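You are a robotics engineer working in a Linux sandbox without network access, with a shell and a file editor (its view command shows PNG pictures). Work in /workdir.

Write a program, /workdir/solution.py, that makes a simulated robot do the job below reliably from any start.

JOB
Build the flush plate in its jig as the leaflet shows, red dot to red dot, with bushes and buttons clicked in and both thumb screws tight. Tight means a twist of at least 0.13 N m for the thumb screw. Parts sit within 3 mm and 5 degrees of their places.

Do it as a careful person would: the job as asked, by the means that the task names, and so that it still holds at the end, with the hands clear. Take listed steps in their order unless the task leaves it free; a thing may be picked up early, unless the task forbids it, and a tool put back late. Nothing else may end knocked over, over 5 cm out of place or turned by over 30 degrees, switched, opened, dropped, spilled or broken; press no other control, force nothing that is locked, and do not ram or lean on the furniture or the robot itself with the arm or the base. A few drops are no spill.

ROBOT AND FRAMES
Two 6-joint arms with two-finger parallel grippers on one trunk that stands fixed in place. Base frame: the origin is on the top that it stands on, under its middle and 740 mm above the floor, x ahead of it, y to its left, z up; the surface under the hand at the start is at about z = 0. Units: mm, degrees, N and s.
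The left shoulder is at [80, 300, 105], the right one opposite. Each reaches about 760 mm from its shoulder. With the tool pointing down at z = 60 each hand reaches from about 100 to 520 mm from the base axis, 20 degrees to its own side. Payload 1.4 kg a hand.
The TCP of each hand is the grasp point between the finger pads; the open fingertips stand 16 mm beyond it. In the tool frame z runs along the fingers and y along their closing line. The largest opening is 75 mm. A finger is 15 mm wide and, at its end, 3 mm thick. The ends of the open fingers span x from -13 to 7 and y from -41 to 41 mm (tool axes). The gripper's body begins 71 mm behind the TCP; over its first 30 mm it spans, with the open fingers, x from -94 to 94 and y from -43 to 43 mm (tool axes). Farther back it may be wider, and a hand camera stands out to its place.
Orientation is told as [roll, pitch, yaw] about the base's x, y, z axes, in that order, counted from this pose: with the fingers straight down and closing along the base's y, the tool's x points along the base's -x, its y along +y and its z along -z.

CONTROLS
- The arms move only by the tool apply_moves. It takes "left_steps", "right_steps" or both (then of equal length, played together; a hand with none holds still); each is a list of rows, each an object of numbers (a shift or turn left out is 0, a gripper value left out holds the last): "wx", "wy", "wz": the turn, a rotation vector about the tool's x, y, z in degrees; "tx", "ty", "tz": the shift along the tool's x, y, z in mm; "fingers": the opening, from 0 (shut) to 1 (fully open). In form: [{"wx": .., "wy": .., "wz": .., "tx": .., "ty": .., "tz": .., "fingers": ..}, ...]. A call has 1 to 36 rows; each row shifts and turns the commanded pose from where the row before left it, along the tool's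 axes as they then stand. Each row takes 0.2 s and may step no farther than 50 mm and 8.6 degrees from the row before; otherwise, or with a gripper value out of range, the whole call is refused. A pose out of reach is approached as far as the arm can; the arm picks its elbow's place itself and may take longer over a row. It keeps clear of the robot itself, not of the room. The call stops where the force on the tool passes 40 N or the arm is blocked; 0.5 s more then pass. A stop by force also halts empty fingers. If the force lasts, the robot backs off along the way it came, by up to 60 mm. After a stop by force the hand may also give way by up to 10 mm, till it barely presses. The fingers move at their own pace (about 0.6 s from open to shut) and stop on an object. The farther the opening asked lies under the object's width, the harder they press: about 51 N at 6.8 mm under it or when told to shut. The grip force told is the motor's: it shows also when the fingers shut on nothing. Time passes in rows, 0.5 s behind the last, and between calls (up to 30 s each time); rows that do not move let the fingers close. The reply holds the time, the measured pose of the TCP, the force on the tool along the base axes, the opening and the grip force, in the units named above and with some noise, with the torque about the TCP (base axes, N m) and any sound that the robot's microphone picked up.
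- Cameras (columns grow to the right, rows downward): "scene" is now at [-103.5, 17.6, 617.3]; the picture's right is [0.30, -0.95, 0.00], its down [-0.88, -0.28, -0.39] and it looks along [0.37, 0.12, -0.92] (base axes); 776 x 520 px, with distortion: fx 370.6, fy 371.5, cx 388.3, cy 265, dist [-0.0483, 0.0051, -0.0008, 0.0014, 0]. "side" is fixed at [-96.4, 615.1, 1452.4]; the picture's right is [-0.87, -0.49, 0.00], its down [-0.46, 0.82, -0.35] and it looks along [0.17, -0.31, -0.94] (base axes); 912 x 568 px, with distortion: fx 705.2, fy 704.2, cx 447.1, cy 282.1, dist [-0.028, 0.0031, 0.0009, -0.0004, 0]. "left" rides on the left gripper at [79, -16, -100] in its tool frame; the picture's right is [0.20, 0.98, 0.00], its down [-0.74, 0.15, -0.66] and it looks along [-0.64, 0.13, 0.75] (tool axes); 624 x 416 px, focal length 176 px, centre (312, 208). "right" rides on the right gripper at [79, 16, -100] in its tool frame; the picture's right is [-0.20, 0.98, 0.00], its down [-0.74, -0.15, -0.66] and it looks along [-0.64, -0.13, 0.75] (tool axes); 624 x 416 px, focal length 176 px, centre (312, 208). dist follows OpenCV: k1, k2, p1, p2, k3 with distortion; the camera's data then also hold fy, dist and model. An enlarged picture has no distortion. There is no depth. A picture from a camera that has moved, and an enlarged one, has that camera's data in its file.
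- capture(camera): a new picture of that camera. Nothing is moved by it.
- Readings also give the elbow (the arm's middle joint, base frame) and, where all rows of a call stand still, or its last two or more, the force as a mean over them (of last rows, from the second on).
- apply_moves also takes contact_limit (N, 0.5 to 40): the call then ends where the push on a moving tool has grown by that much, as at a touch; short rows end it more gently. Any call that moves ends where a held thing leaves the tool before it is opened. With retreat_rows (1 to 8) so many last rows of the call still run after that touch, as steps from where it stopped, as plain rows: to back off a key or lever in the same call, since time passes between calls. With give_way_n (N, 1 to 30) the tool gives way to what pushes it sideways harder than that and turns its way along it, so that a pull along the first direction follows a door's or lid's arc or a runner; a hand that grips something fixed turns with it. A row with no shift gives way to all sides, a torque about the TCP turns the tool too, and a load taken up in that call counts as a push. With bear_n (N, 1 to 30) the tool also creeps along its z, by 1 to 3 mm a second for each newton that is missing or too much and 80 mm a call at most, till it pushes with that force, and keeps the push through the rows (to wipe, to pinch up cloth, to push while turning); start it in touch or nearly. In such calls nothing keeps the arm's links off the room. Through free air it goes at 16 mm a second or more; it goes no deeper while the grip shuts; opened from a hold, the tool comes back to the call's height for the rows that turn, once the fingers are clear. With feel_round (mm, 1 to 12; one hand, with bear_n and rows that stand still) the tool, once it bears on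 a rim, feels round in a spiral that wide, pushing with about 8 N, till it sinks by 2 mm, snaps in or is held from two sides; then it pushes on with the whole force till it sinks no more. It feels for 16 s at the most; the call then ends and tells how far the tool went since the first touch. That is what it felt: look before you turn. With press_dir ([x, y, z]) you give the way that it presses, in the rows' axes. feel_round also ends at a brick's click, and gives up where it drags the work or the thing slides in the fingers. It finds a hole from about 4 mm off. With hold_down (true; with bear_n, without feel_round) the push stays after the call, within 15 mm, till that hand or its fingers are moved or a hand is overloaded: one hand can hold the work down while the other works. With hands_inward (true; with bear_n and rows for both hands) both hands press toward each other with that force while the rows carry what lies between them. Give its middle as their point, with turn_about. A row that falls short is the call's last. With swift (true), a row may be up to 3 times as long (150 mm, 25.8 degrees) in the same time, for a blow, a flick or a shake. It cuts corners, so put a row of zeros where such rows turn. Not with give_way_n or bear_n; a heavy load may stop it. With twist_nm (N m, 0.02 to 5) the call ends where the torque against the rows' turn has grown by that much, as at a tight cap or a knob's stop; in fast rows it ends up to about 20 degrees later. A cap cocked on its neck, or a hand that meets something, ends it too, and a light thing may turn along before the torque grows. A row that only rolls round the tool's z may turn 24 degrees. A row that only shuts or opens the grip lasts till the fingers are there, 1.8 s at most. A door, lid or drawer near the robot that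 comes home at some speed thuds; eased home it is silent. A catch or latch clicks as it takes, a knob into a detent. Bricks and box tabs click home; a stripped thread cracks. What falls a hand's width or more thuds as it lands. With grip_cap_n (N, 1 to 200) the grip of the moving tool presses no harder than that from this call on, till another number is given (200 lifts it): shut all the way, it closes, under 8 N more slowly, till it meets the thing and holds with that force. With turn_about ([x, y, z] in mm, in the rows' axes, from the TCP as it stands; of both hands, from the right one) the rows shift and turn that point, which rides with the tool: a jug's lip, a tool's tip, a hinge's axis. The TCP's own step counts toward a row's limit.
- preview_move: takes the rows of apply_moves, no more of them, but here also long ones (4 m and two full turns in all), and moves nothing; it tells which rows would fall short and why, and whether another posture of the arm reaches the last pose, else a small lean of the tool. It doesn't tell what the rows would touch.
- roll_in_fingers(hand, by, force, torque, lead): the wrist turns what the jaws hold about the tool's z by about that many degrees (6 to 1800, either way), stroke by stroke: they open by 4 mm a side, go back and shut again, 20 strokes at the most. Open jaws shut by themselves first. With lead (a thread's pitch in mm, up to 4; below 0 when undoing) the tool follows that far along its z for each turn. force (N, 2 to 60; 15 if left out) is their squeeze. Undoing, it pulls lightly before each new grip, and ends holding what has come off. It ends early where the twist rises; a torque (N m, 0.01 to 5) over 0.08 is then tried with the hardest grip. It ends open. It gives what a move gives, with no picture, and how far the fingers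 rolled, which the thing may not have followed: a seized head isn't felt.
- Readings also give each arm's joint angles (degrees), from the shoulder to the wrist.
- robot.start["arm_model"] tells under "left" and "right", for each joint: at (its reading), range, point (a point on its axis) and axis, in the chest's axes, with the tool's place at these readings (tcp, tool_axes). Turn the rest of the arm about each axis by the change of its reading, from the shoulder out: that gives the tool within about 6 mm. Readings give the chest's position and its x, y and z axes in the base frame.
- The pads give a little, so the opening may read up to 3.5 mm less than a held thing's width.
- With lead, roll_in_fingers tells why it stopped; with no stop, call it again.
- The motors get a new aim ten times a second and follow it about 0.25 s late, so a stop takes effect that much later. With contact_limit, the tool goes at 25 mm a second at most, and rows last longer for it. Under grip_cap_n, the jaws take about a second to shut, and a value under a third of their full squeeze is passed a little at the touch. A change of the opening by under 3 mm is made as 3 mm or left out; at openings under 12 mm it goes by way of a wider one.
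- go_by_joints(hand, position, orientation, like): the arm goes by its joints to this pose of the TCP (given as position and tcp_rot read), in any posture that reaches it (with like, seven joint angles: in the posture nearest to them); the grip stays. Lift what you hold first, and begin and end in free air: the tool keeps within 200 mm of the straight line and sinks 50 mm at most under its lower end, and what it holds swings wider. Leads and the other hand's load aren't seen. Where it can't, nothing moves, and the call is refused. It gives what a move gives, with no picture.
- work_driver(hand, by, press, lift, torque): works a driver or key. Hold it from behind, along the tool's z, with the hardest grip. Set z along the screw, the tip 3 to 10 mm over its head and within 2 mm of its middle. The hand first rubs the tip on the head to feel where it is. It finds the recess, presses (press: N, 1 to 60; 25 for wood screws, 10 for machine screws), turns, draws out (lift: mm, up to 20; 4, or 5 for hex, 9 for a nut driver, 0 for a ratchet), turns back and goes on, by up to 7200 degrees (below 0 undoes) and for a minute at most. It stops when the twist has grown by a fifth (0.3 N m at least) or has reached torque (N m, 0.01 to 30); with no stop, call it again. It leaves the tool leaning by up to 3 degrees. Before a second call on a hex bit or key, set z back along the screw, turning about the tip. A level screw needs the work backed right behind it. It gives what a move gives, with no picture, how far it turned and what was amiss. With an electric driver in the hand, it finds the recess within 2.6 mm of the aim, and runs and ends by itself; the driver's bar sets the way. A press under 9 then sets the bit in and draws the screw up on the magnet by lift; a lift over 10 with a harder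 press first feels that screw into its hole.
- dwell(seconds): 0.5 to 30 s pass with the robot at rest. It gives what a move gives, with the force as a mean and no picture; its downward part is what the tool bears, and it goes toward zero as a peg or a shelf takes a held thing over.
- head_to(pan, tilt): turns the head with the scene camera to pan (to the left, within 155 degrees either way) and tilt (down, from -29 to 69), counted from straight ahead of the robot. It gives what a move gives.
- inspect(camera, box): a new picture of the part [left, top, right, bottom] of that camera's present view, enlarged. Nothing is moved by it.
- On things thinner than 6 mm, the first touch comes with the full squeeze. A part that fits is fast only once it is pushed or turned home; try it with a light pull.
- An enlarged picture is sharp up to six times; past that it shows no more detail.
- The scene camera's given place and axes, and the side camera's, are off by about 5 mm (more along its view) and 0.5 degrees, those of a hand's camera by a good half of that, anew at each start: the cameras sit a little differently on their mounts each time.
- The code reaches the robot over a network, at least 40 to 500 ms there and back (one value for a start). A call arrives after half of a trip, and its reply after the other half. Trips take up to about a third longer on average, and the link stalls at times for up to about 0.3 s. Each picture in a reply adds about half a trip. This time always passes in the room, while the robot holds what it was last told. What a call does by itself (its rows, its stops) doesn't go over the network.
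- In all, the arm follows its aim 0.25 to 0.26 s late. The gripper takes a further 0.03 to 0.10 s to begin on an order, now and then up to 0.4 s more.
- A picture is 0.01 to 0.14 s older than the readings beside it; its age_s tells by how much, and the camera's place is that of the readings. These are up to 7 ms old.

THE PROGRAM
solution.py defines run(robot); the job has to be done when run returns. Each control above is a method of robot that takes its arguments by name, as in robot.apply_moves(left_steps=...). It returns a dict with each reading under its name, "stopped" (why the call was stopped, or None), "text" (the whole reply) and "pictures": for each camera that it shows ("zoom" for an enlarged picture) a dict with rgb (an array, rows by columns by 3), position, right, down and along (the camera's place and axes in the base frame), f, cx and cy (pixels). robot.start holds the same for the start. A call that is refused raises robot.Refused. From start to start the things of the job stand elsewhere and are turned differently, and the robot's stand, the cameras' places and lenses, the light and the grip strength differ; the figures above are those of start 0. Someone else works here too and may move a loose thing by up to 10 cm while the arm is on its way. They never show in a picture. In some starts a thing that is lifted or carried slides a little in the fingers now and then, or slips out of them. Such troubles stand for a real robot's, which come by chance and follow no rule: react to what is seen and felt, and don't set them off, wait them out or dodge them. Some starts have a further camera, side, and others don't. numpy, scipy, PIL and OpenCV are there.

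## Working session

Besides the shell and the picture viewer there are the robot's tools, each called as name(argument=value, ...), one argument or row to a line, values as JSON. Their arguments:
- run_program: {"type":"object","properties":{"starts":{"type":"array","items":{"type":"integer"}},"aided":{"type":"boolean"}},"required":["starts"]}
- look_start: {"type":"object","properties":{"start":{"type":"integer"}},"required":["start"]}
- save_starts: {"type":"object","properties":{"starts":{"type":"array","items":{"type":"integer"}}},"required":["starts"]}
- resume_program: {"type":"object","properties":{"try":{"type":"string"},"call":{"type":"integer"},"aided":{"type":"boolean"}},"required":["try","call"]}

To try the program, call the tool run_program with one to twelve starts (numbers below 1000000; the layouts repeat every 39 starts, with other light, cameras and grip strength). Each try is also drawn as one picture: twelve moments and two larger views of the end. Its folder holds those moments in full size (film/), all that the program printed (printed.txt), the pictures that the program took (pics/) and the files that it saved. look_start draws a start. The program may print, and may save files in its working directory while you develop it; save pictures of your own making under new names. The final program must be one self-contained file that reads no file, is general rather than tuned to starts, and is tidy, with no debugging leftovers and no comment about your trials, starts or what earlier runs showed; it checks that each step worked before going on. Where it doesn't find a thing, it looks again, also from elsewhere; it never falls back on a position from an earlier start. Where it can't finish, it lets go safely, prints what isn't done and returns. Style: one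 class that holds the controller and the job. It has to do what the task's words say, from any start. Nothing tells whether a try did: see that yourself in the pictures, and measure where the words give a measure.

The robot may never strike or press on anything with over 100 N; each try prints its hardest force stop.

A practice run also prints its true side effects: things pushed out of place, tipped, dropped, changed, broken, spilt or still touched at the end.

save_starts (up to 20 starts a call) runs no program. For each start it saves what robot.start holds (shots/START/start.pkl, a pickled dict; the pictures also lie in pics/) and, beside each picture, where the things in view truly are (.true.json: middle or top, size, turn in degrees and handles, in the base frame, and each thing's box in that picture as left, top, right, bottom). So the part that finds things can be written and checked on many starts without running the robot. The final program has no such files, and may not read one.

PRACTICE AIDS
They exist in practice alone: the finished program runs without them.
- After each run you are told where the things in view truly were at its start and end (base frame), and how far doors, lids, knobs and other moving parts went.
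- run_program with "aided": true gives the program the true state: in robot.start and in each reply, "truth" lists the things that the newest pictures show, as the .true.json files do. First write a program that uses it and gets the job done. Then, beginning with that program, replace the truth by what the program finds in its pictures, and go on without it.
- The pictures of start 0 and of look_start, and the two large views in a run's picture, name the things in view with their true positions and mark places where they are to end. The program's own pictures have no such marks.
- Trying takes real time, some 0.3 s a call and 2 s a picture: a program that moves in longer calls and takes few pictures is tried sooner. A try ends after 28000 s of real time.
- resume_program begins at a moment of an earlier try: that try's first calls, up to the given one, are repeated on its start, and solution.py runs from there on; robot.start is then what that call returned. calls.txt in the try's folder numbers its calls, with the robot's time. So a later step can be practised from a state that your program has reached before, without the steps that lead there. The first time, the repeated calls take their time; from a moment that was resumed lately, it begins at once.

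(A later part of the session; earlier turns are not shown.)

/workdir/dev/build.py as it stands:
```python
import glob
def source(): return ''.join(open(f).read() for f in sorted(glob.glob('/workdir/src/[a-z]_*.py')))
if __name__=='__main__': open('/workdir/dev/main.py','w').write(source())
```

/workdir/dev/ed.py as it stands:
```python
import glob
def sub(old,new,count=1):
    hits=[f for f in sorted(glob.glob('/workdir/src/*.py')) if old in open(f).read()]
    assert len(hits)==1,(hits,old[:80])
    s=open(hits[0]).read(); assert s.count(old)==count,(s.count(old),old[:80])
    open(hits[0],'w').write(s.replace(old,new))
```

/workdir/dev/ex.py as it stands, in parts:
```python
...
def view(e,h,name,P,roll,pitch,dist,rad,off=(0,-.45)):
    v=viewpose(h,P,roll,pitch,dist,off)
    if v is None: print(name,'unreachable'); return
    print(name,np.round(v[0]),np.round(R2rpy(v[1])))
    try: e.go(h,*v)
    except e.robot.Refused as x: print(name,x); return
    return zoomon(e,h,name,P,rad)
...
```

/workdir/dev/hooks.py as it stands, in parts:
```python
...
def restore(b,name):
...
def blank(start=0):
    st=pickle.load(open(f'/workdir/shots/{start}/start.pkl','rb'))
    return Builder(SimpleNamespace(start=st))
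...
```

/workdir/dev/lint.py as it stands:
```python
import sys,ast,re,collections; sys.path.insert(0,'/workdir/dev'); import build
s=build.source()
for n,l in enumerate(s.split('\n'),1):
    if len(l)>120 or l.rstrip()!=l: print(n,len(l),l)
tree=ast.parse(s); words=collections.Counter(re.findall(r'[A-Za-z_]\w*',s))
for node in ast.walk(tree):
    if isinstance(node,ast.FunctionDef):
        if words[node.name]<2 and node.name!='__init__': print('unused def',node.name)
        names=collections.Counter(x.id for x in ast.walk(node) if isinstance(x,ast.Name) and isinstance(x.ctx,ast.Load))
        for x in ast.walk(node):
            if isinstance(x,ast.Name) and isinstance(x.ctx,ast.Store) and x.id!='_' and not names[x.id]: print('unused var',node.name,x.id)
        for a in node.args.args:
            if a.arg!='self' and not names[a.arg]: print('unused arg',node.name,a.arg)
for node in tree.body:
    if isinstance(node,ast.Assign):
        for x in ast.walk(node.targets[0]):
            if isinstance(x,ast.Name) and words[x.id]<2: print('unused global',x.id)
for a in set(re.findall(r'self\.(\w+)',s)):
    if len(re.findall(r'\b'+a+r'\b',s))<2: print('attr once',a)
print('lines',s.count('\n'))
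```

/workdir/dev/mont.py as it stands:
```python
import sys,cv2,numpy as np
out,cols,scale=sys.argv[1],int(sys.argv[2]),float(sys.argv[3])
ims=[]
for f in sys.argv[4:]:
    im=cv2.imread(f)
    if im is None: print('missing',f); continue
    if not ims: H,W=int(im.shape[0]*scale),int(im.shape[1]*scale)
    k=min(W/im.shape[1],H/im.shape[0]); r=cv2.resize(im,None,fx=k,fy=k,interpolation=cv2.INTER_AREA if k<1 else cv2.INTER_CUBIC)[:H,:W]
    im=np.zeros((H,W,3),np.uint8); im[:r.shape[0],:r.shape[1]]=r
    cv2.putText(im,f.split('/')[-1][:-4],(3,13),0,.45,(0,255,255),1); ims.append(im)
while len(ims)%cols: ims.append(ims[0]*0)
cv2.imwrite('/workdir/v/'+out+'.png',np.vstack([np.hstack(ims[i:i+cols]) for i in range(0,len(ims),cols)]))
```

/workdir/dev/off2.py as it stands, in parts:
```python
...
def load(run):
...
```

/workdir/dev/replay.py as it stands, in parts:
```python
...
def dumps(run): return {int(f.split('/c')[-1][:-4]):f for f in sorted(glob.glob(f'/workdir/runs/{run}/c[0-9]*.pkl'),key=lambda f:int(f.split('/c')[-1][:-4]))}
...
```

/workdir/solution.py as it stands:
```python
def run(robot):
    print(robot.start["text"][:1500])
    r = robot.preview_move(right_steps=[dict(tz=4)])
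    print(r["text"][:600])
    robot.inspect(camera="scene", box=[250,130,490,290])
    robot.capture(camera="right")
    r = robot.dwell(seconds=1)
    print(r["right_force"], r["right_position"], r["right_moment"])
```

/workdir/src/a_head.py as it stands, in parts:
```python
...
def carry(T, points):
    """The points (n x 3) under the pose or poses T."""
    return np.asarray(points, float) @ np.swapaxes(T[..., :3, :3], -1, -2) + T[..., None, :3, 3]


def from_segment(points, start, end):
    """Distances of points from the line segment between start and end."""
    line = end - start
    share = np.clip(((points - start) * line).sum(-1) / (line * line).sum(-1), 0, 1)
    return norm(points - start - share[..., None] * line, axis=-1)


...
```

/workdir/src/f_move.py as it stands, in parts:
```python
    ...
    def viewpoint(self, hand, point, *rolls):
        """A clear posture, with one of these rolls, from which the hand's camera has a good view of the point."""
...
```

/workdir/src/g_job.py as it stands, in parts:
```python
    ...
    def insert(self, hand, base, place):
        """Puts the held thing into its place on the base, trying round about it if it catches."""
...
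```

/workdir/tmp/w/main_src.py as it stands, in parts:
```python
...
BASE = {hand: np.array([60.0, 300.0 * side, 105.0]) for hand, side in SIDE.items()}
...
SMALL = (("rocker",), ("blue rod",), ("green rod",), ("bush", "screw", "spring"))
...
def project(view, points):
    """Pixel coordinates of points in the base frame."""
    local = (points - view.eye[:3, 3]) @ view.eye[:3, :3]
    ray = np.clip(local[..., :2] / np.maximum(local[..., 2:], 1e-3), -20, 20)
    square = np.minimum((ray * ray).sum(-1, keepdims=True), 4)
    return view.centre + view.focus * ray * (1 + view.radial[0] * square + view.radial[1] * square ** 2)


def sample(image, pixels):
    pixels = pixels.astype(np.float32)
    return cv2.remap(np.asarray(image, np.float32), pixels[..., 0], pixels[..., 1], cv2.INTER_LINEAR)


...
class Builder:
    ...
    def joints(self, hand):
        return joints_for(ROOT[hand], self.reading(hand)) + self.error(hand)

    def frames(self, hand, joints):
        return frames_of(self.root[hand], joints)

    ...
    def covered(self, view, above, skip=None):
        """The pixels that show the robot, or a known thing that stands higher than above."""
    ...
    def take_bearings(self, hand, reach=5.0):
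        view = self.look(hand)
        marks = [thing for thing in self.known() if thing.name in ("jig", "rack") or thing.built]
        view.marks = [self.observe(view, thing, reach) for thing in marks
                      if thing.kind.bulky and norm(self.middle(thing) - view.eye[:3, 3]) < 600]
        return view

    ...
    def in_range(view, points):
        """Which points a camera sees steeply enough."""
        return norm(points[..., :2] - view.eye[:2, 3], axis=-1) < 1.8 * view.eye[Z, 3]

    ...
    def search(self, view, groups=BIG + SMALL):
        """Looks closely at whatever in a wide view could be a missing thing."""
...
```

resume_program(
  try="046_start348",
  call=182,
)

```text
start 348: the program ran to its end; ended at 207 s after 4 calls; force stops 0; side effects: fp board is still touched; picture: runs/047_start348/film.png
truly, at the start (base frame, mm): back frame middle [121.0, 532.0, 16.0], turned 22.0 degrees; face plate middle [410.0, 339.0, 7.0], turned -89.0 degrees; blue push rod middle [152.0, -269.0, 5.0], turned 107.0 degrees; rocker middle [123.0, -26.0, 5.0], turned 177.0 degrees; green push rod middle [288.0, -303.0, 5.0], turned 134.0 degrees; rocker middle [446.0, -184.0, 5.0], turned -90.0 degrees; spring middle [239.0, 10.0, 45.0], turned -90.0 degrees; spring middle [239.0, -30.0, 45.0], turned -90.0 degrees; spring middle [239.0, -70.0, 45.0], turned -90.0 degrees; spring middle [239.0, -110.0, 45.0], turned -90.0 degrees; guide bush middle [372.0, -156.0, 9.0], turned 167.0 degrees; thumb screw middle [255.0, -231.0, 11.0], turned -176.0 degrees; large button middle [62.0, 120.0, 8.0], turned -11.0 degrees; guide bush middle [117.0, -141.0, 9.0], turned -5.0 degrees; thumb screw middle [452.0, -124.0, 11.0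], turned -22.0 degrees; small button middle [404.0, -5.0, 8.0], turned -82.0 degrees
truly, at the end (base frame, mm): back frame middle [244.0, 230.0, 34.0], turned -90.0 degrees; face plate middle [410.0, 339.0, 7.0], turned -89.0 degrees; blue push rod middle [152.0, -269.0, 5.0], turned 107.0 degrees; rocker middle [123.0, -26.0, 5.0], turned 177.0 degrees; green push rod middle [288.0, -303.0, 5.0], turned 134.0 degrees; rocker middle [446.0, -184.0, 5.0], turned -90.0 degrees; spring middle [239.0, 10.0, 45.0], turned -90.0 degrees; spring middle [239.0, -30.0, 45.0], turned -90.0 degrees; spring middle [239.0, -70.0, 45.0], turned -90.0 degrees; spring middle [239.0, -110.0, 45.0], turned -90.0 degrees; guide bush middle [244.0, 168.0, 23.0], turned -169.0 degrees; thumb screw middle [255.0, -231.0, 11.0], turned -176.0 degrees; large button middle [62.0, 120.0, 8.0], turned -11.0 degrees; guide bush middle [245.0, 292.0, 23.0], turned -95.0 degrees; thumb screw middle [452.0, -124.0, 11.0], turned -22.0 degrees; small button middle [404.0, -5.0, 8.0], turned -82.0 degrees
clock: 205.4
left_position: [224.9, 590.2, 219.7]
left_tcp_rot: [1.9, -28.5, 60.4]
left_force: [-0.3, -0.4, 0.2]
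left_mean force: [0.2, -0.19, -0.47]
left_moment: [0.03, -0.01, 0.0]
left_grip_width: 26.6
left_grip_force: 0.1
left_joint angles: [-59.3, -0.1, 0.0, 84.6, 67.0, 92.4, 0.9]
left_elbow: [70.2, 317.0, 369.1]
right_position: [164.4, -261.2, 26.8]
right_tcp_rot: [7.2, 28.7, 21.0]
right_force: [1.1, -0.4, 15.3]
right_mean force: [0.69, -0.45, 15.29]
right_moment: [0.69, -1.46, -0.13]
right_grip_width: 17.8
right_grip_force: 0.6
right_joint angles: [15.5, 9.5, 0.0, 130.8, 68.9, 85.5, -4.8]
right_elbow: [121.0, -283.0, 365.0]
right joints allow a turn about the tool's z of: [130.0, 0.0]
chest position: [-0.1, 0.1, 104.9]
chest axes: [[1.0, 0.0, 0.0001], [0.0, 1.0, -0.0001], [-0.0001, 0.0001, 1.0]]
head pan, tilt: [-49.9, 57.9]
right hand would fall short: row 1 (row 1: the arm would meet the robot's body; short by 4.0 mm and 0.0 degrees; no clear posture reaches the last pose from here; it does with the tool turned by [-12.0, -5.0, 7.0] degrees about the base axes)
[0.2, 0.4, 15.5] [164.4, -261.1, 26.8] [0.65, -1.47, -0.08]
```

```bash
cd /workdir && cp tmp/solution_v46.py solution.py && cd runs/046_start314/pics && python3 - <<'EOF'
import glob,json,numpy as np
T={int(l.split()[0]):float(l.split()[1]) for l in open('../calls.txt')}
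out=[]
for tgt in ([138,-345,5],[405,-785,5]):
  print('target',tgt)
  for f in sorted(glob.glob('*.json'),key=lambda f:int(f.split('_')[0])):
    n=int(f.split('_')[0]); j=json.load(open(f))
    if n>800 or 'side' in f: continue
    d=np.array(tgt)-j['position']; z=d@j['along']
    if z<=0: continue
    u=j['cx']+j['f']*(d@j['right'])/z; v=j['cy']+j['f']*(d@j['down'])/z
    W,H=(776,520) if j['position'][2]>560 else (624,416)
    if 0<u<W and 0<v<H and j['position'][2]<560: print(f[:-5],[round(x) for x in j['position']],(round(u),round(v)),end=' | ')
  print()
EOF
```

```text
target [138, -345, 5]
000_right [9, -624, 228] (563, 131) | 077_right [237, -381, 254] (442, 44) | 080_right [255, -253, 250] (211, 132) | 119_right [142, -349, 244] (316, 7) | 204_right [314, -174, 185] (223, 206) | 225_right [312, -173, 177] (222, 210) | 270_left [203, -129, 147] (171, 74) | 274_left [327, -128, 183] (207, 206) | 285_left [549, 326, 241] (134, 350) | 462_right [144, -349, 240] (313, 1) | 552_left [17, 53, 239] (171, 179) | 554_zoom [17, 53, 239] (151, 29) | 555_zoom [17, 54, 239] (68, 41) | 556_zoom [17, 54, 239] (115, 35) | 641_left [545, 327, 248] (135, 352) | 647_left [-14, 63, 241] (204, 206) | 656_right [142, -341, 243] (308, 16) | 657_zoom [142, -341, 243] (391, 94) | 659_right [178, -311, 250] (263, 125) | 660_zoom [178, -311, 250] (386, 287) | 664_zoom [143, -292, 167] (311, 286) | 668_zoom [146, -292, 170] (334, 262) | 670_right [282, -414, 219] (448, 112) | 688_right [284, -413, 213] (451, 114) | 724_left [264, -130, 108] (169, 79) | 736_left [261, -131, 104] (164, 72) | 740_right [483, -678, 177] (148, 299) | 752_right [-41, -536, 168] (592, 157) | 759_right [-113, -488, 99] (607, 74) | 772_right [309, -376, 239] (441, 218) | 783_right [309, -372, 236] (440, 219) | 786_right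 [103, -620, 179] (513, 186) | 797_right [298, -344, 192] (482, 41) | 
target [405, -785, 5]
000_right [9, -624, 228] (283, 277) | 075_right [196, -296, 226] (118, 205) | 080_right [255, -253, 250] (358, 268) | 082_right [304, -387, 228] (160, 193) | 083_zoom [304, -387, 228] (280, 338) | 085_zoom [304, -387, 228] (78, 271) | 087_right [397, -642, 165] (281, 123) | 090_zoom [397, -642, 165] (378, 306) | 100_right [115, -375, 246] (343, 263) | 109_right [154, -507, 245] (386, 237) | 115_zoom [154, -507, 245] (569, 341) | 119_right [142, -349, 244] (266, 259) | 128_right [241, -479, 229] (288, 210) | 134_zoom [241, -480, 229] (615, 334) | 152_right [211, -327, 172] (51, 244) | 153_zoom [211, -327, 172] (52, 244) | 155_zoom [210, -326, 156] (46, 255) | 165_right [211, -326, 184] (63, 239) | 166_zoom [211, -326, 184] (63, 239) | 168_right [381, -645, 113] (296, 136) | 169_zoom [381, -645, 113] (299, 293) | 174_zoom [380, -648, 79] (266, 270) | 180_zoom [379, -645, 73] (262, 204) | 182_right [152, -433, 85] (466, 202) | 204_right [314, -174, 185] (371, 307) | 225_right [312, -173, 177] (370, 312) | 265_right [190, -640, 206] (428, 167) | 269_zoom [203, -129, 146] (182, 175) | 270_left [203, -129, 147] (278, 195) | 272_left [131, -236, 207] (206, 110) | 274_left [327, -128, 183] (360, 182) | 282_right [406, -411, 210] (65, 151) | 285_left [549, 326, 241] (255, 339) | 289_right [287, -421, 228] (208, 202) | 294_right [426, -598, 144] (99, 39) | 299_right [156, -509, 245] (387, 230) | 300_zoom [156, -508, 245] (590, 341) | 347_right [163, -533, 230] (388, 198) | 357_right [286, -420, 231] (215, 201) | 416_right [252, -309, 296] (90, 143) | 460_right [410, -400, 212] (54, 144) | 462_right [144, -349, 240] (261, 259) | 470_right [184, -640, 201] (436, 173) | 484_right [381, -780,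 190] (91, 31) | 528_right [423, -598, 146] (110, 44) | 534_right [287, -421, 229] (210, 201) | 541_left [354, 56, 202] (23, 189) | 544_right [149, -509, 249] (390, 230) | 546_zoom [149, -509, 249] (601, 341) | 552_left [17, 53, 239] (153, 246) | 600_right [254, -309, 297] (90, 141) | 638_right [406, -411, 209] (74, 154) | 641_left [545, 327, 248] (256, 341) | 647_left [-14, 63, 241] (190, 263) | 654_right [192, -638, 204] (426, 169) | 656_right [142, -341, 243] (247, 259) | 659_right [178, -311, 250] (362, 315) | 692_right [457, -495, 135] (332, 212) | 724_left [264, -130, 108] (321, 172) | 725_zoom [264, -130, 108] (322, 302) | 728_zoom [260, -133, 84] (315, 267) | 736_left [261, -131, 104] (319, 168) | 740_right [483, -678, 177] (422, 176) | 752_right [-41, -536, 168] (342, 389) | 759_right [-113, -488, 99] (322, 207) | 760_zoom [-112, -488, 99] (86, 400) | 770_zoom [-114, -484, 58] (375, 337) | 786_right [103, -620, 179] (152, 269) | 
```

View /workdir/runs/046_start314/film.png

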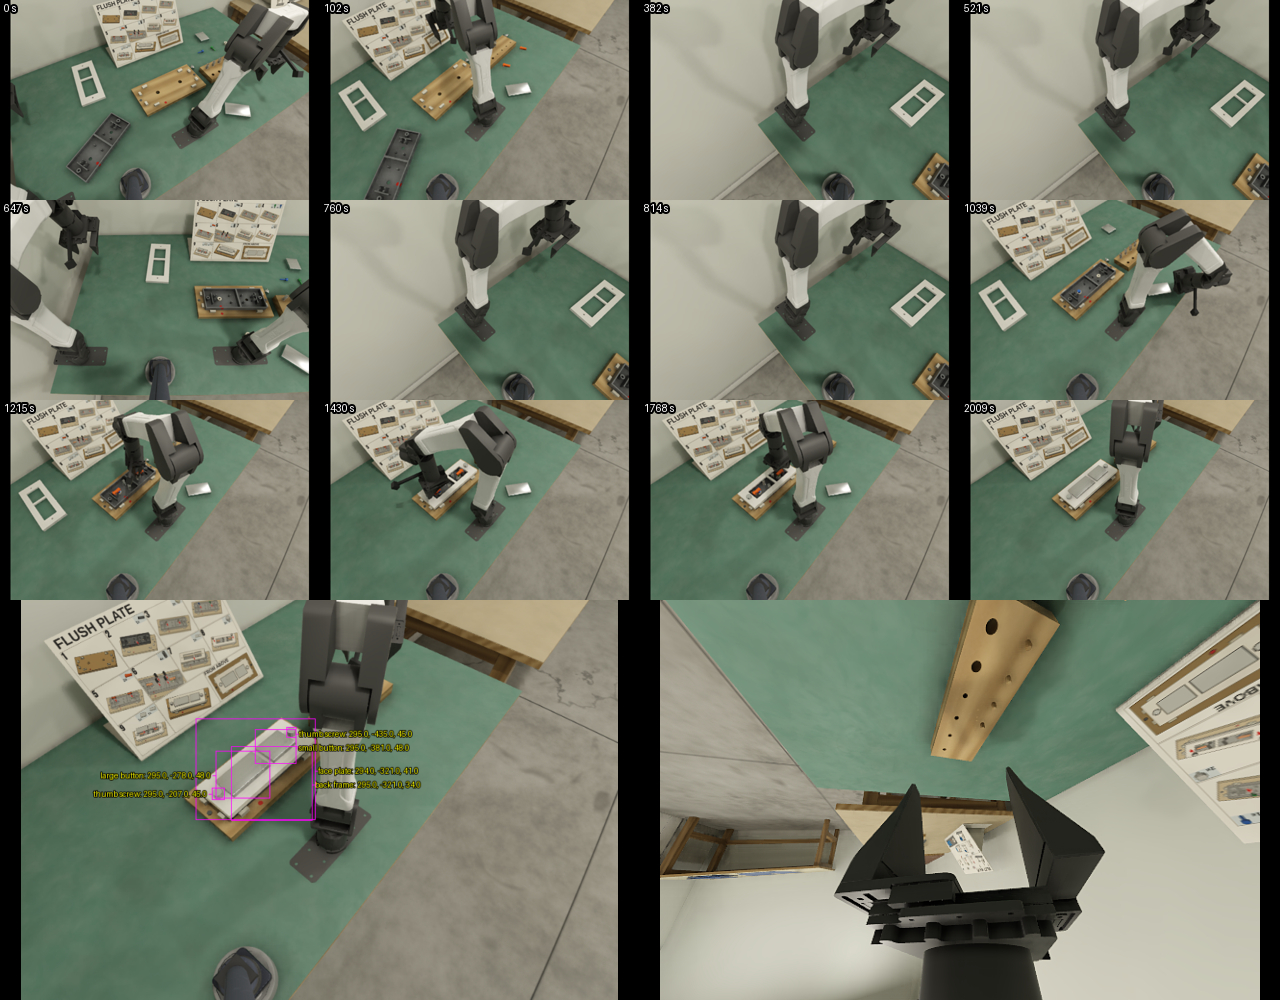

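```bash
cd /workdir/runs/046_start314/pics && python3 /workdir/dev/mont.py m314 3 0.68 077_right.png 080_right.png 119_right.png 204_right.png 462_right.png 656_right.png 270_left.png 274_left.png 552_left.png
```

```text
(no output)
```

View /workdir/v/m314.png

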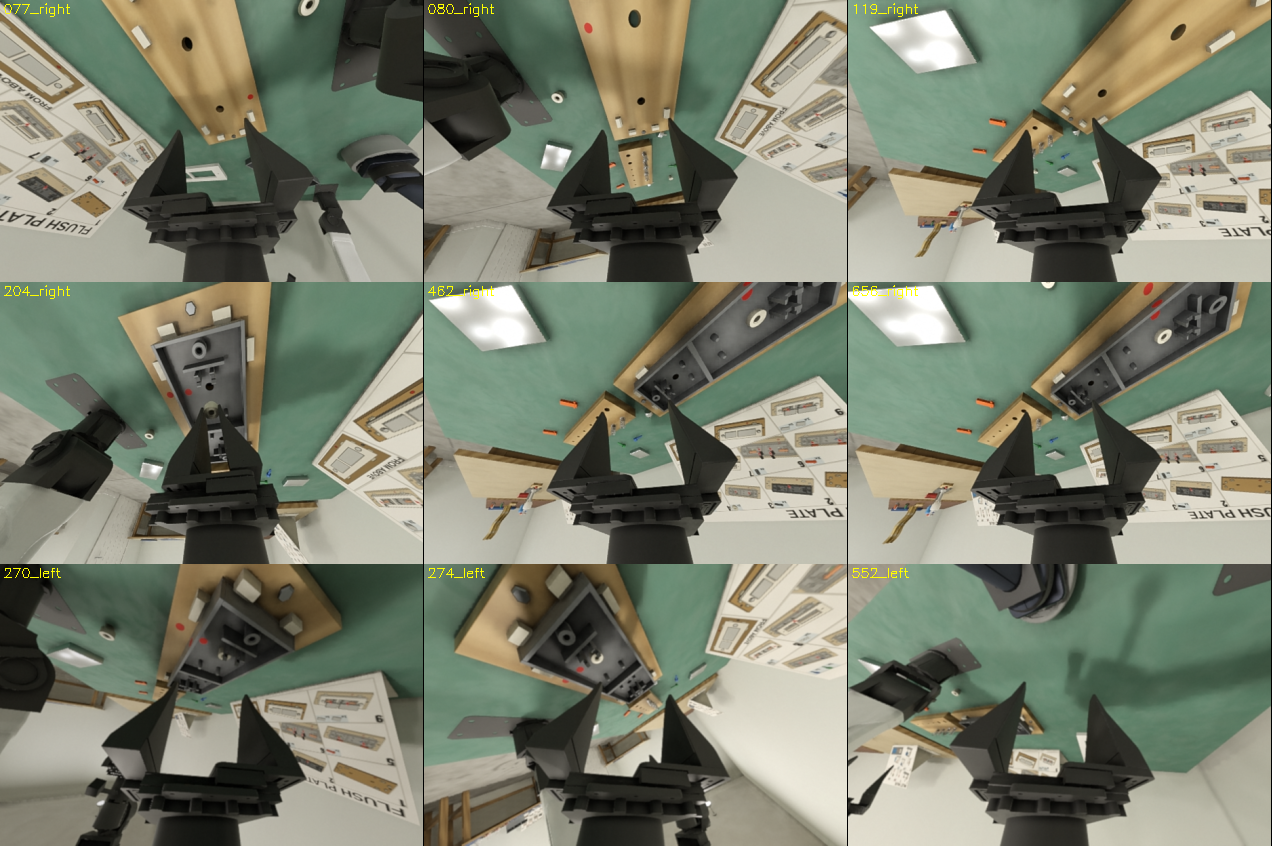

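```bash
cd /workdir && cat > tmp/w/e9.py <<'EOF'
import sys; sys.path.insert(0,'/workdir/dev')
from ed import sub
sub('''            seen += any(self.take_bearings(hand, 20).marks)
            if seen == 3:
''','''            view = self.take_bearings(hand, 20)
            if any(view.marks):
                self.search(view, SMALL)
                seen += 1
            if seen == 3:
''')
sub('''        self.searched += sample(~self.covered(view, 0), project(view, grid)) * self.in_range(view, grid)
''','''        plain = np.pad(~self.covered(view, 0)[15:-15, 15:-15], 15)
        self.searched += sample(plain, project(view, grid)) * self.in_range(view, grid)
''')
sub('''        ahead = (ray * eyes[:, :3, Z]).sum(1) / distance + 0.4 * (ray * eyes[:, :3, Y]).sum(1) / -distance
        cost = np.abs(distance - 240) / 200 + ray[:, Z] / distance - 2 * ahead + np.abs(joints[:, 5]) / 600
        cost += from_segment(BASE[hand], eyes[:, :3, 3], point) < 75
''','''        ahead, up = (ray * eyes[:, :3, Z]).sum(1) / distance, (ray * eyes[:, :3, Y]).sum(1) / -distance
        cost = np.abs(distance - 240) / 200 + ray[:, Z] / distance - 2 * ahead - 0.8 * up + np.abs(joints[:, 5]) / 600
        cost += 5 * np.maximum(up - 0.55, 0) + (from_segment(BASE[hand], eyes[:, :3, 3], point) < 75)
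''')
sub('''        return sum(2 * np.exp((poses[..., :3, :3] * tried[:3, :3]).sum((-2, -1)) - 3) for tried in thing.tried[hand])
''','''        likeness = [np.exp((poses[..., :3, :3] * tried[:3, :3]).sum((-2, -1)) - 3) for tried in thing.tried[hand]]
        return sum(2 * alike + 2 * alike ** 10 for alike in likeness)
''')
sub('setbacks.count(jobs[0][0]) < 10','setbacks.count(jobs[0][0]) < 15')
EOF
python3 tmp/w/e9.py && python3 dev/lint.py; grep -n "def state\|def load\|def full\|def guard\|def restore" dev/hooks.py; ls runs | grep -c .; ls runs | grep "_start\(2\|41\|80\|119\|158\|197\|236\|275\)$"
```

```text
lines 2057
79:def restore(b,name):
99:def load_pic(f):
113:def guard(f):
149:def full(robot):
131
010_start2
012_start2
013_start2
040_start119
042_start158
043_start197
```

```bash
cd /workdir && sed -n 1,140p dev/hooks.py | cut -c1-200
```

```text
import sys, os, pickle, time, traceback, functools, json
sys.path.insert(0,'/workdir/dev')
import build, types
M=types.ModuleType('main'); sys.modules['main']=M
SRC=build.source().replace('                if merit > kind.merit','                NOTE(merit,name,score,T[2,2])\n                if merit > kind.merit'); M.NOTE=lambda *a:N['merits'].append(a); open
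from main import *
STEPS=[s for g in LEAFLET for s in g]
cv2.setNumThreads(1)
np.set_printoptions(precision=1,suppress=True,linewidth=200)
LOG=open('log.txt','w'); REC=open('rec.pkl','wb'); N=dict(calls=0,pic=0); CUR=[None]
def log(*a):
    b=CUR[0]; print(f"[{N['calls']:4d} {b.reply['clock'] if b else 0:6.1f}]",*a,file=LOG,flush=True)
class Spy:
    def __init__(s,robot): s._r=robot; s.start=robot.start; s.Refused=robot.Refused
    def __getattr__(s,k):
        f=getattr(s._r,k)
        def g(**kw):
            if N['calls']>N.get('limit',1700): raise KeyError('too many calls')
            N['calls']+=1; r=f(**kw)
            if 'truth' in r: N['truth']=r['truth']
            pickle.dump((k,kw,{a:({c:{x:y for x,y in p.items() if x!='rgb'} for c,p in v.items()} if a=='pictures' else v) for a,v in r.items() if a not in('text','arm_model')}),REC); REC.flush()
            if k=='preview_move':
                if 'every row' not in r['text']: log('  PREVIEW',r['text'][:120])
            elif k not in('capture','inspect','head_to'):
                h=kw.get('hand') or('left' if 'left_steps' in kw else 'right')
                extra={a:b for a,b in r.items() if a not in s.start and a not in('truth',) and 'joints allow' not in a and 'mean force' not in a}
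                opts={a:b for a,b in kw.items() if not a.endswith('_steps') and a not in('hand','press_dir')}
                rows=kw.get(h+'_steps',[])
                log(' ',k[:5],h[0],len(rows),opts or '',f"f={rows[0]['fingers']*75:.0f}" if rows and 'fingers' in rows[0] else '','->',np.array(r[h+'_position']),'F',np.array(r[h+'_force']),'w',r[h+'_
            return r
        return g
_view_of=M.view_of
def view_of2(pic,cam,cast):
    v=_view_of(pic,cam,cast); N['pic']+=1; v.n=N['calls']; v.im=pic['rgb'][:,:,::-1].copy(); return v
M.view_of=view_of2
def overlay(view,model,T,colour,blk=()):
    for u in project(view,carry(T,visible_edges(view,model,T,blk)[:,:3])): cv2.circle(view.im,tuple(np.round(u*16).astype(int)),14,colour,-1,cv2.LINE_AA,4)
    os.makedirs('o',exist_ok=True); cv2.imwrite(f'o/{view.n:04d}.jpg',view.im,[1,92])
def short(T): 
    return f"{T[:3,3]} tilt {np.degrees(np.arccos(np.clip(T[2,2],-1,1))):.1f} yaw {np.degrees(np.arctan2(T[1,0],T[0,0])) if abs(T[2,2])>.7 else np.degrees(np.arctan2(T[1,2],T[0,2])):.1f}"
def wrap(name):
    def deco(post):
        f=getattr(Builder,name)
        @functools.wraps(f)
        def g(self,*a,**k): return post(f,self,*a,**k)
        setattr(Builder,name,g)
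    return deco
@wrap('__init__')
def _(f,self,robot): CUR[0]=None; f(self,robot); CUR[0]=self
@wrap('match')
def _(f,self,view,thing,*a,**k):
    if not hasattr(thing,'hand'): thing.hand=None
    r=f(self,view,thing,*a,**k); N['fit']=r; N.setdefault('fits',[]).append(r); r.eye=view.eye.copy(); return r
@wrap('observe')
def _(f,self,view,thing,*a,**k):
    N['fits']=[]; r=f(self,view,thing,*a,**k); fit=N['fits'][0]
    if len(N['fits'])>1 and (N['fit'].support>fit.support+.08 or fit.x@fit.x>40): log('SLID',thing.name,f'{fit.support:.2f} chi {fit.x@fit.x:.0f} -> {N["fit"].support:.2f}'); fit=N['fit']
    view.eye=fit.eye
    overlay(view,thing.kind.model,fit.T,(255,255,0) if r else (0,0,255),self.blockers(view,thing,fit.T)); view.eye=self.eye(view)
    log('see',view.camera[0],thing.name,'held' if thing.hand else '','OK' if r else 'NO',f'sup {fit.support:.2f} seen {fit.seen:.2f} chi {fit.x@fit.x:.1f} d',fit.x@fit.basis,short(self.where(thing)))
    return r
@wrap('recognise')
def _(f,self,view,hint,names):
    N['merits']=[]; r=f(self,view,hint,names); log('recognise',view.n,hint[:2],names[0],'->',r[0],short(r[1]) if r[0] else '',' '.join(f'{n}:{m:.2f}({a:.2f},{z:.0f})' for m,n,a,z in sorted(N['merits']
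@wrap('take')
def _(f,self,p):
    thing=p.thing; T=thing.T@p.grasp
    log('PLAN',thing.name,short(thing.T),p.hand,f'cost {p.cost:.1f} rise {p.rise:.0f} w {p.width} q',self.posture(p.hand,T).round(),'tilt',round(np.degrees(np.arccos(-T[2,2]))),'via '+short(p.stop[1])
@wrap('shove')
def _(f,self,p):
    thing=p.thing; log('SHOVE',thing.name,short(thing.T),p.hand,f'cost {p.cost:.1f} q',self.posture(p.hand,p.start).round(),'tilt',round(np.degrees(np.arccos(-p.start[2,2]))),p.start[:3,3],'->',p.end[
def dump(b,name):
    d={k:v for k,v in b.__dict__.items() if k not in('robot','heights','reply','things','jig','rack','frame','plate','lenses','stages')}
    d['stages']=[[(st.thing.block if st.thing else None,st.fast) for st in g] for g in b.stages]
    d['things']=[{k:(v.block if k=='base' and v else v) for k,v in t.__dict__.items() if k!='kind'} for t in b.things]
    d['lenses']={c:SimpleNamespace(**{k:x for k,x in v.__dict__.items() if k not in('tone','classes','im')}) for c,v in b.lenses.items()}
    d['reply']={k:v for k,v in b.reply.items() if k not in('pictures','arm_model')}
    import gzip; pickle.dump(d,gzip.open(name,'wb',1))
def restore(b,name):
    import gzip; d=pickle.load(gzip.open(name))
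    for t,e in zip(b.things,d.pop('things')):
        t.__dict__.update(e)
        if t.base is not None: t.base=b.things[t.base if isinstance(t.base,int) else t.base.block]
    for g,e in zip(b.stages,d.pop('stages',[])):
        for st,(k,f) in zip(g,e): st.thing,st.fast=None if k is None else b.things[k],f
    if 'root' not in d:
        P=d.pop('P'); blocks=d.pop('blocks'); b.root=dict(ROOT)
        for k,u in blocks.items():
            for l,v in blocks.items(): b.P[b.blocks[k],b.blocks[l]]=P[u,v]
        for h in HANDS: r=b.blocks['root',h]; b.P[r]=0; b.P[:,r]=0; b.P[r,r]=np.eye(6)*1e-6
    b.__dict__.update(d)
def maps(b,name):
    b.map_heights(); h=b.heights[1][::5,::5]
    im=np.dstack([b.not_green*90+(b.room<1)*80,b.green*110+b.table*40,np.clip(h*5.,0,255)+(h>0)*60]).clip(0,255).astype(np.uint8)
    cv2.imwrite(name,im.transpose(1,0,2)[::-1,::-1])
def blank(start=0):
    st=pickle.load(open(f'/workdir/shots/{start}/start.pkl','rb'))
    return Builder(SimpleNamespace(start=st))
def load_pic(f):
    d=json.load(open(f[:-4]+'.json')); d['rgb']=cv2.imread(f)[:,:,::-1].copy(); return d
def resumed(robot,pkl):
    """Builder restored from a dump; the resumed robot.start supplies the readings."""
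    st=pickle.load(open('/workdir/shots/0/start.pkl','rb'))
    spy=Spy(robot); real=spy.start; spy.start=st; b=Builder(spy); spy.start=real
    restore(b,'/workdir/runs/'+pkl)
    if 'left_position' in real: b.reply=real
    N['calls']=b.__dict__.get('ncalls',0)
    return b
_dump=dump
def dump(b,name): b.ncalls=N['calls']; _dump(b,name); log('DUMP',name)
def rel(b,thing,base,place):
    T=inv(base.T@place)@b.where(thing); return f"{T[:3,3]} tilt {np.degrees(np.arccos(min(1,T[2,2]))):.1f} yaw {np.degrees(np.arctan2(T[1,0],T[0,0])):.1f}"
def guard(f):
    def run(robot):
        try: f(robot)
        except Exception as e: print(repr(e)[:100]); log('CRASH',traceback.format_exc()[-700:]); dump(CUR[0],'crash.pkl')
        print('cpu',round(time.process_time()),'calls',N['calls'])
    return run
@wrap('sink')
def _(f,self,hand,T,early):
    a=self.tool(hand)[:3,3]-T[:3,3]; r=f(self,hand,T,early); log('SINK',self.held(hand).name,r,'from',a,'to',self.tool(hand)[:3,3]-T[:3,3],'early',early); return r
@wrap('aim')
def _(f,self,hand,base,place):
    r=f(self,hand,base,place); t=self.held(hand)
    if 'truth' in N and base is not self.jig:
        L=N['truth'] if isinstance(N['truth'],list) else N['truth']['things']
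        for u in L: N[u['name']]=np.array(u['centre'])
        u=min(L,key=lambda u:norm(u['centre']-self.middle(t))+100*(t.name.split()[-1] not in u['name']))
        e=self.middle(t)-self.middle(base)-(u['centre']-N['back frame' if base is self.frame else 'face plate'])
        ray=self.middle(t)-(self.tool(hand)@self.brackets[hand])[:3,3]; ray/=norm(ray)
        log('TRUTH',t.name,hand[0],'est-true',e,f'deep {e@ray:.1f} side {norm(e-ray*(e@ray)):.1f}','tilt',u['tilt'],short(self.where(t)).split('tilt')[1][:5])
    return r
def note(task,trouble):
    log('SETBACK',task,':',trouble); N['setbacks']=N.get('setbacks',0)+1
    if N['setbacks']>N.get('most',9): raise KeyError('too many setbacks')
Builder.note=staticmethod(note)
def job(name):
    @wrap(name)
    def _(f,self,*a):
        log('STEP',name,a[0].name if a else ''); f(self,*a)
```

```bash
cd /workdir && sed -i "s/N.get('limit',1700)/N.get('limit',1900)/; s/N.get('most',9)/N.get('most',14)/" dev/hooks.py && cd tmp/w && cat > vp.py <<'EOF'
import sys; sys.path.insert(0,'/workdir/dev')
from replay import *
run='043_start197'
D=dumps(run); b=blank(2); restore(b,D[sorted(D)[0]])
for hand,pt in [('right',(130,-390,0)),('right',(138,-345,0)),('right',(120,-230,0)),('right',(30,-440,0)),('right',(-20,-300,0)),('right',(295,-320,9)),('right',(265,-640,20)),('right',(500,-700,0)),('left',(30,100,0)),('left',(295,-320,9))]:
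    pt=np.array(pt,float)
    for rolls in [(0,45,-45,90,-90),(0,),(65,),(-65,)]:
        q=b.viewpoint(hand,pt,*rolls); e=b.frames(hand,q)[6]@b.brackets[hand]; l=carry(inv(e),[pt])[0]
        print(hand[0],pt,rolls[0] if len(rolls)==1 else 'any',e[:3,3].round(),(312+176*l[0]/l[2]).round(),(208+176*l[1]/l[2]).round(),end=' | ')
    print()
EOF
python3 vp.py | cut -c1-260
```

```text
r [ 130. -390.    0.] any [  91. -457.  235.] 384.0 122.0 | r [ 130. -390.    0.] 0 [ 133. -353.  239.] 275.0 33.0 | r [ 130. -390.    0.] 65 [  54. -422.  217.] 359.0 96.0 | r [ 130. -390.    0.] -65 [ 191. -358.  232.] 192.0 110.0 | 
r [ 138. -345.    0.] any [ 145. -426.  235.] 400.0 125.0 | r [ 138. -345.    0.] 0 [ 145. -315.  239.] 268.0 4.0 | r [ 138. -345.    0.] 65 [  69. -419.  217.] 380.0 117.0 | r [ 138. -345.    0.] -65 [ 201. -297.  232.] 174.0 118.0 | 
r [ 120. -230.    0.] any [ 196. -262.  236.] 397.0 127.0 | r [ 120. -230.    0.] 0 [  96. -214.  239.] 272.0 6.0 | r [ 120. -230.    0.] 65 [ 157. -328.  218.] 379.0 120.0 | r [ 120. -230.    0.] -65 [ 104. -156.  232.] 174.0 114.0 | 
r [  30. -440.    0.] any [ -45. -441.  234.] 373.0 118.0 | r [  30. -440.    0.] 0 [  61. -406.  238.] 278.0 52.0 | r [  30. -440.    0.] 65 [ -42. -390.  217.] 346.0 98.0 | r [  30. -440.    0.] -65 [  96. -454.  232.] 205.0 106.0 | 
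r [ -20. -300.    0.] any [-142. -295.  245.] 197.0 172.0 | r [ -20. -300.    0.] 0 [ -44. -241.  238.] 321.0 -179.0 | r [ -20. -300.    0.] 65 [  31. -145.  239.] 529.0 93.0 | r [ -20. -300.    0.] -65 [-120. -310.  231.] 97.0 110.0 | 
r [ 295. -320.    9.] any [ 216. -302.  226.] 310.0 104.0 | r [ 295. -320.    9.] 0 [ 216. -302.  226.] 310.0 104.0 | r [ 295. -320.    9.] 65 [ 216. -378.  249.] 305.0 117.0 | r [ 295. -320.    9.] -65 [ 257. -256.  254.] 313.0 107.0 | 
r [ 265. -640.   20.] any [ 193. -526.  224.] 323.0 114.0 | r [ 265. -640.   20.] 0 [ 193. -526.  224.] 323.0 114.0 | r [ 265. -640.   20.] 65 [ 181. -584.  248.] 283.0 107.0 | r [ 265. -640.   20.] -65 [ 322. -542.  254.] 275.0 144.0 | 
r [ 500. -700.    0.] any [ 522. -575.  217.] 292.0 166.0 | r [ 500. -700.    0.] 0 [ 353. -566.  190.] 322.0 125.0 | r [ 500. -700.    0.] 65 [ 336. -713.  180.] 392.0 142.0 | r [ 500. -700.    0.] -65 [ 502. -563.  199.] 246.0 149.0 | 
l [ 30. 100.   0.] any [-13.  70. 235.] 392.0 58.0 | l [ 30. 100.   0.] 0 [ 65. 125. 227.] 274.0 16.0 | l [ 30. 100.   0.] 65 [ 44.  17. 242.] 447.0 39.0 | l [ 30. 100.   0.] -65 [191.  82. 237.] 190.0 139.0 | 
l [ 295. -320.    9.] any [ 202. -117.  187.] 314.0 109.0 | l [ 295. -320.    9.] 0 [ 202. -117.  187.] 314.0 109.0 | l [ 295. -320.    9.] 65 [ 120. -192.  233.] 302.0 153.0 | l [ 295. -320.    9.] -65 [ 331. -116.  224.] 269.0 128.0 | 
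```

```bash
cd /workdir && cp dev/head.txt solution.py; echo "run=guard(full)" >> solution.py; cat solution.py
```

```text
import os; os.environ['OPENBLAS_NUM_THREADS']='1'; os.environ['OMP_NUM_THREADS']='1'
import sys; sys.path.insert(0,'/workdir/dev')
from hooks import *
run=guard(full)
```

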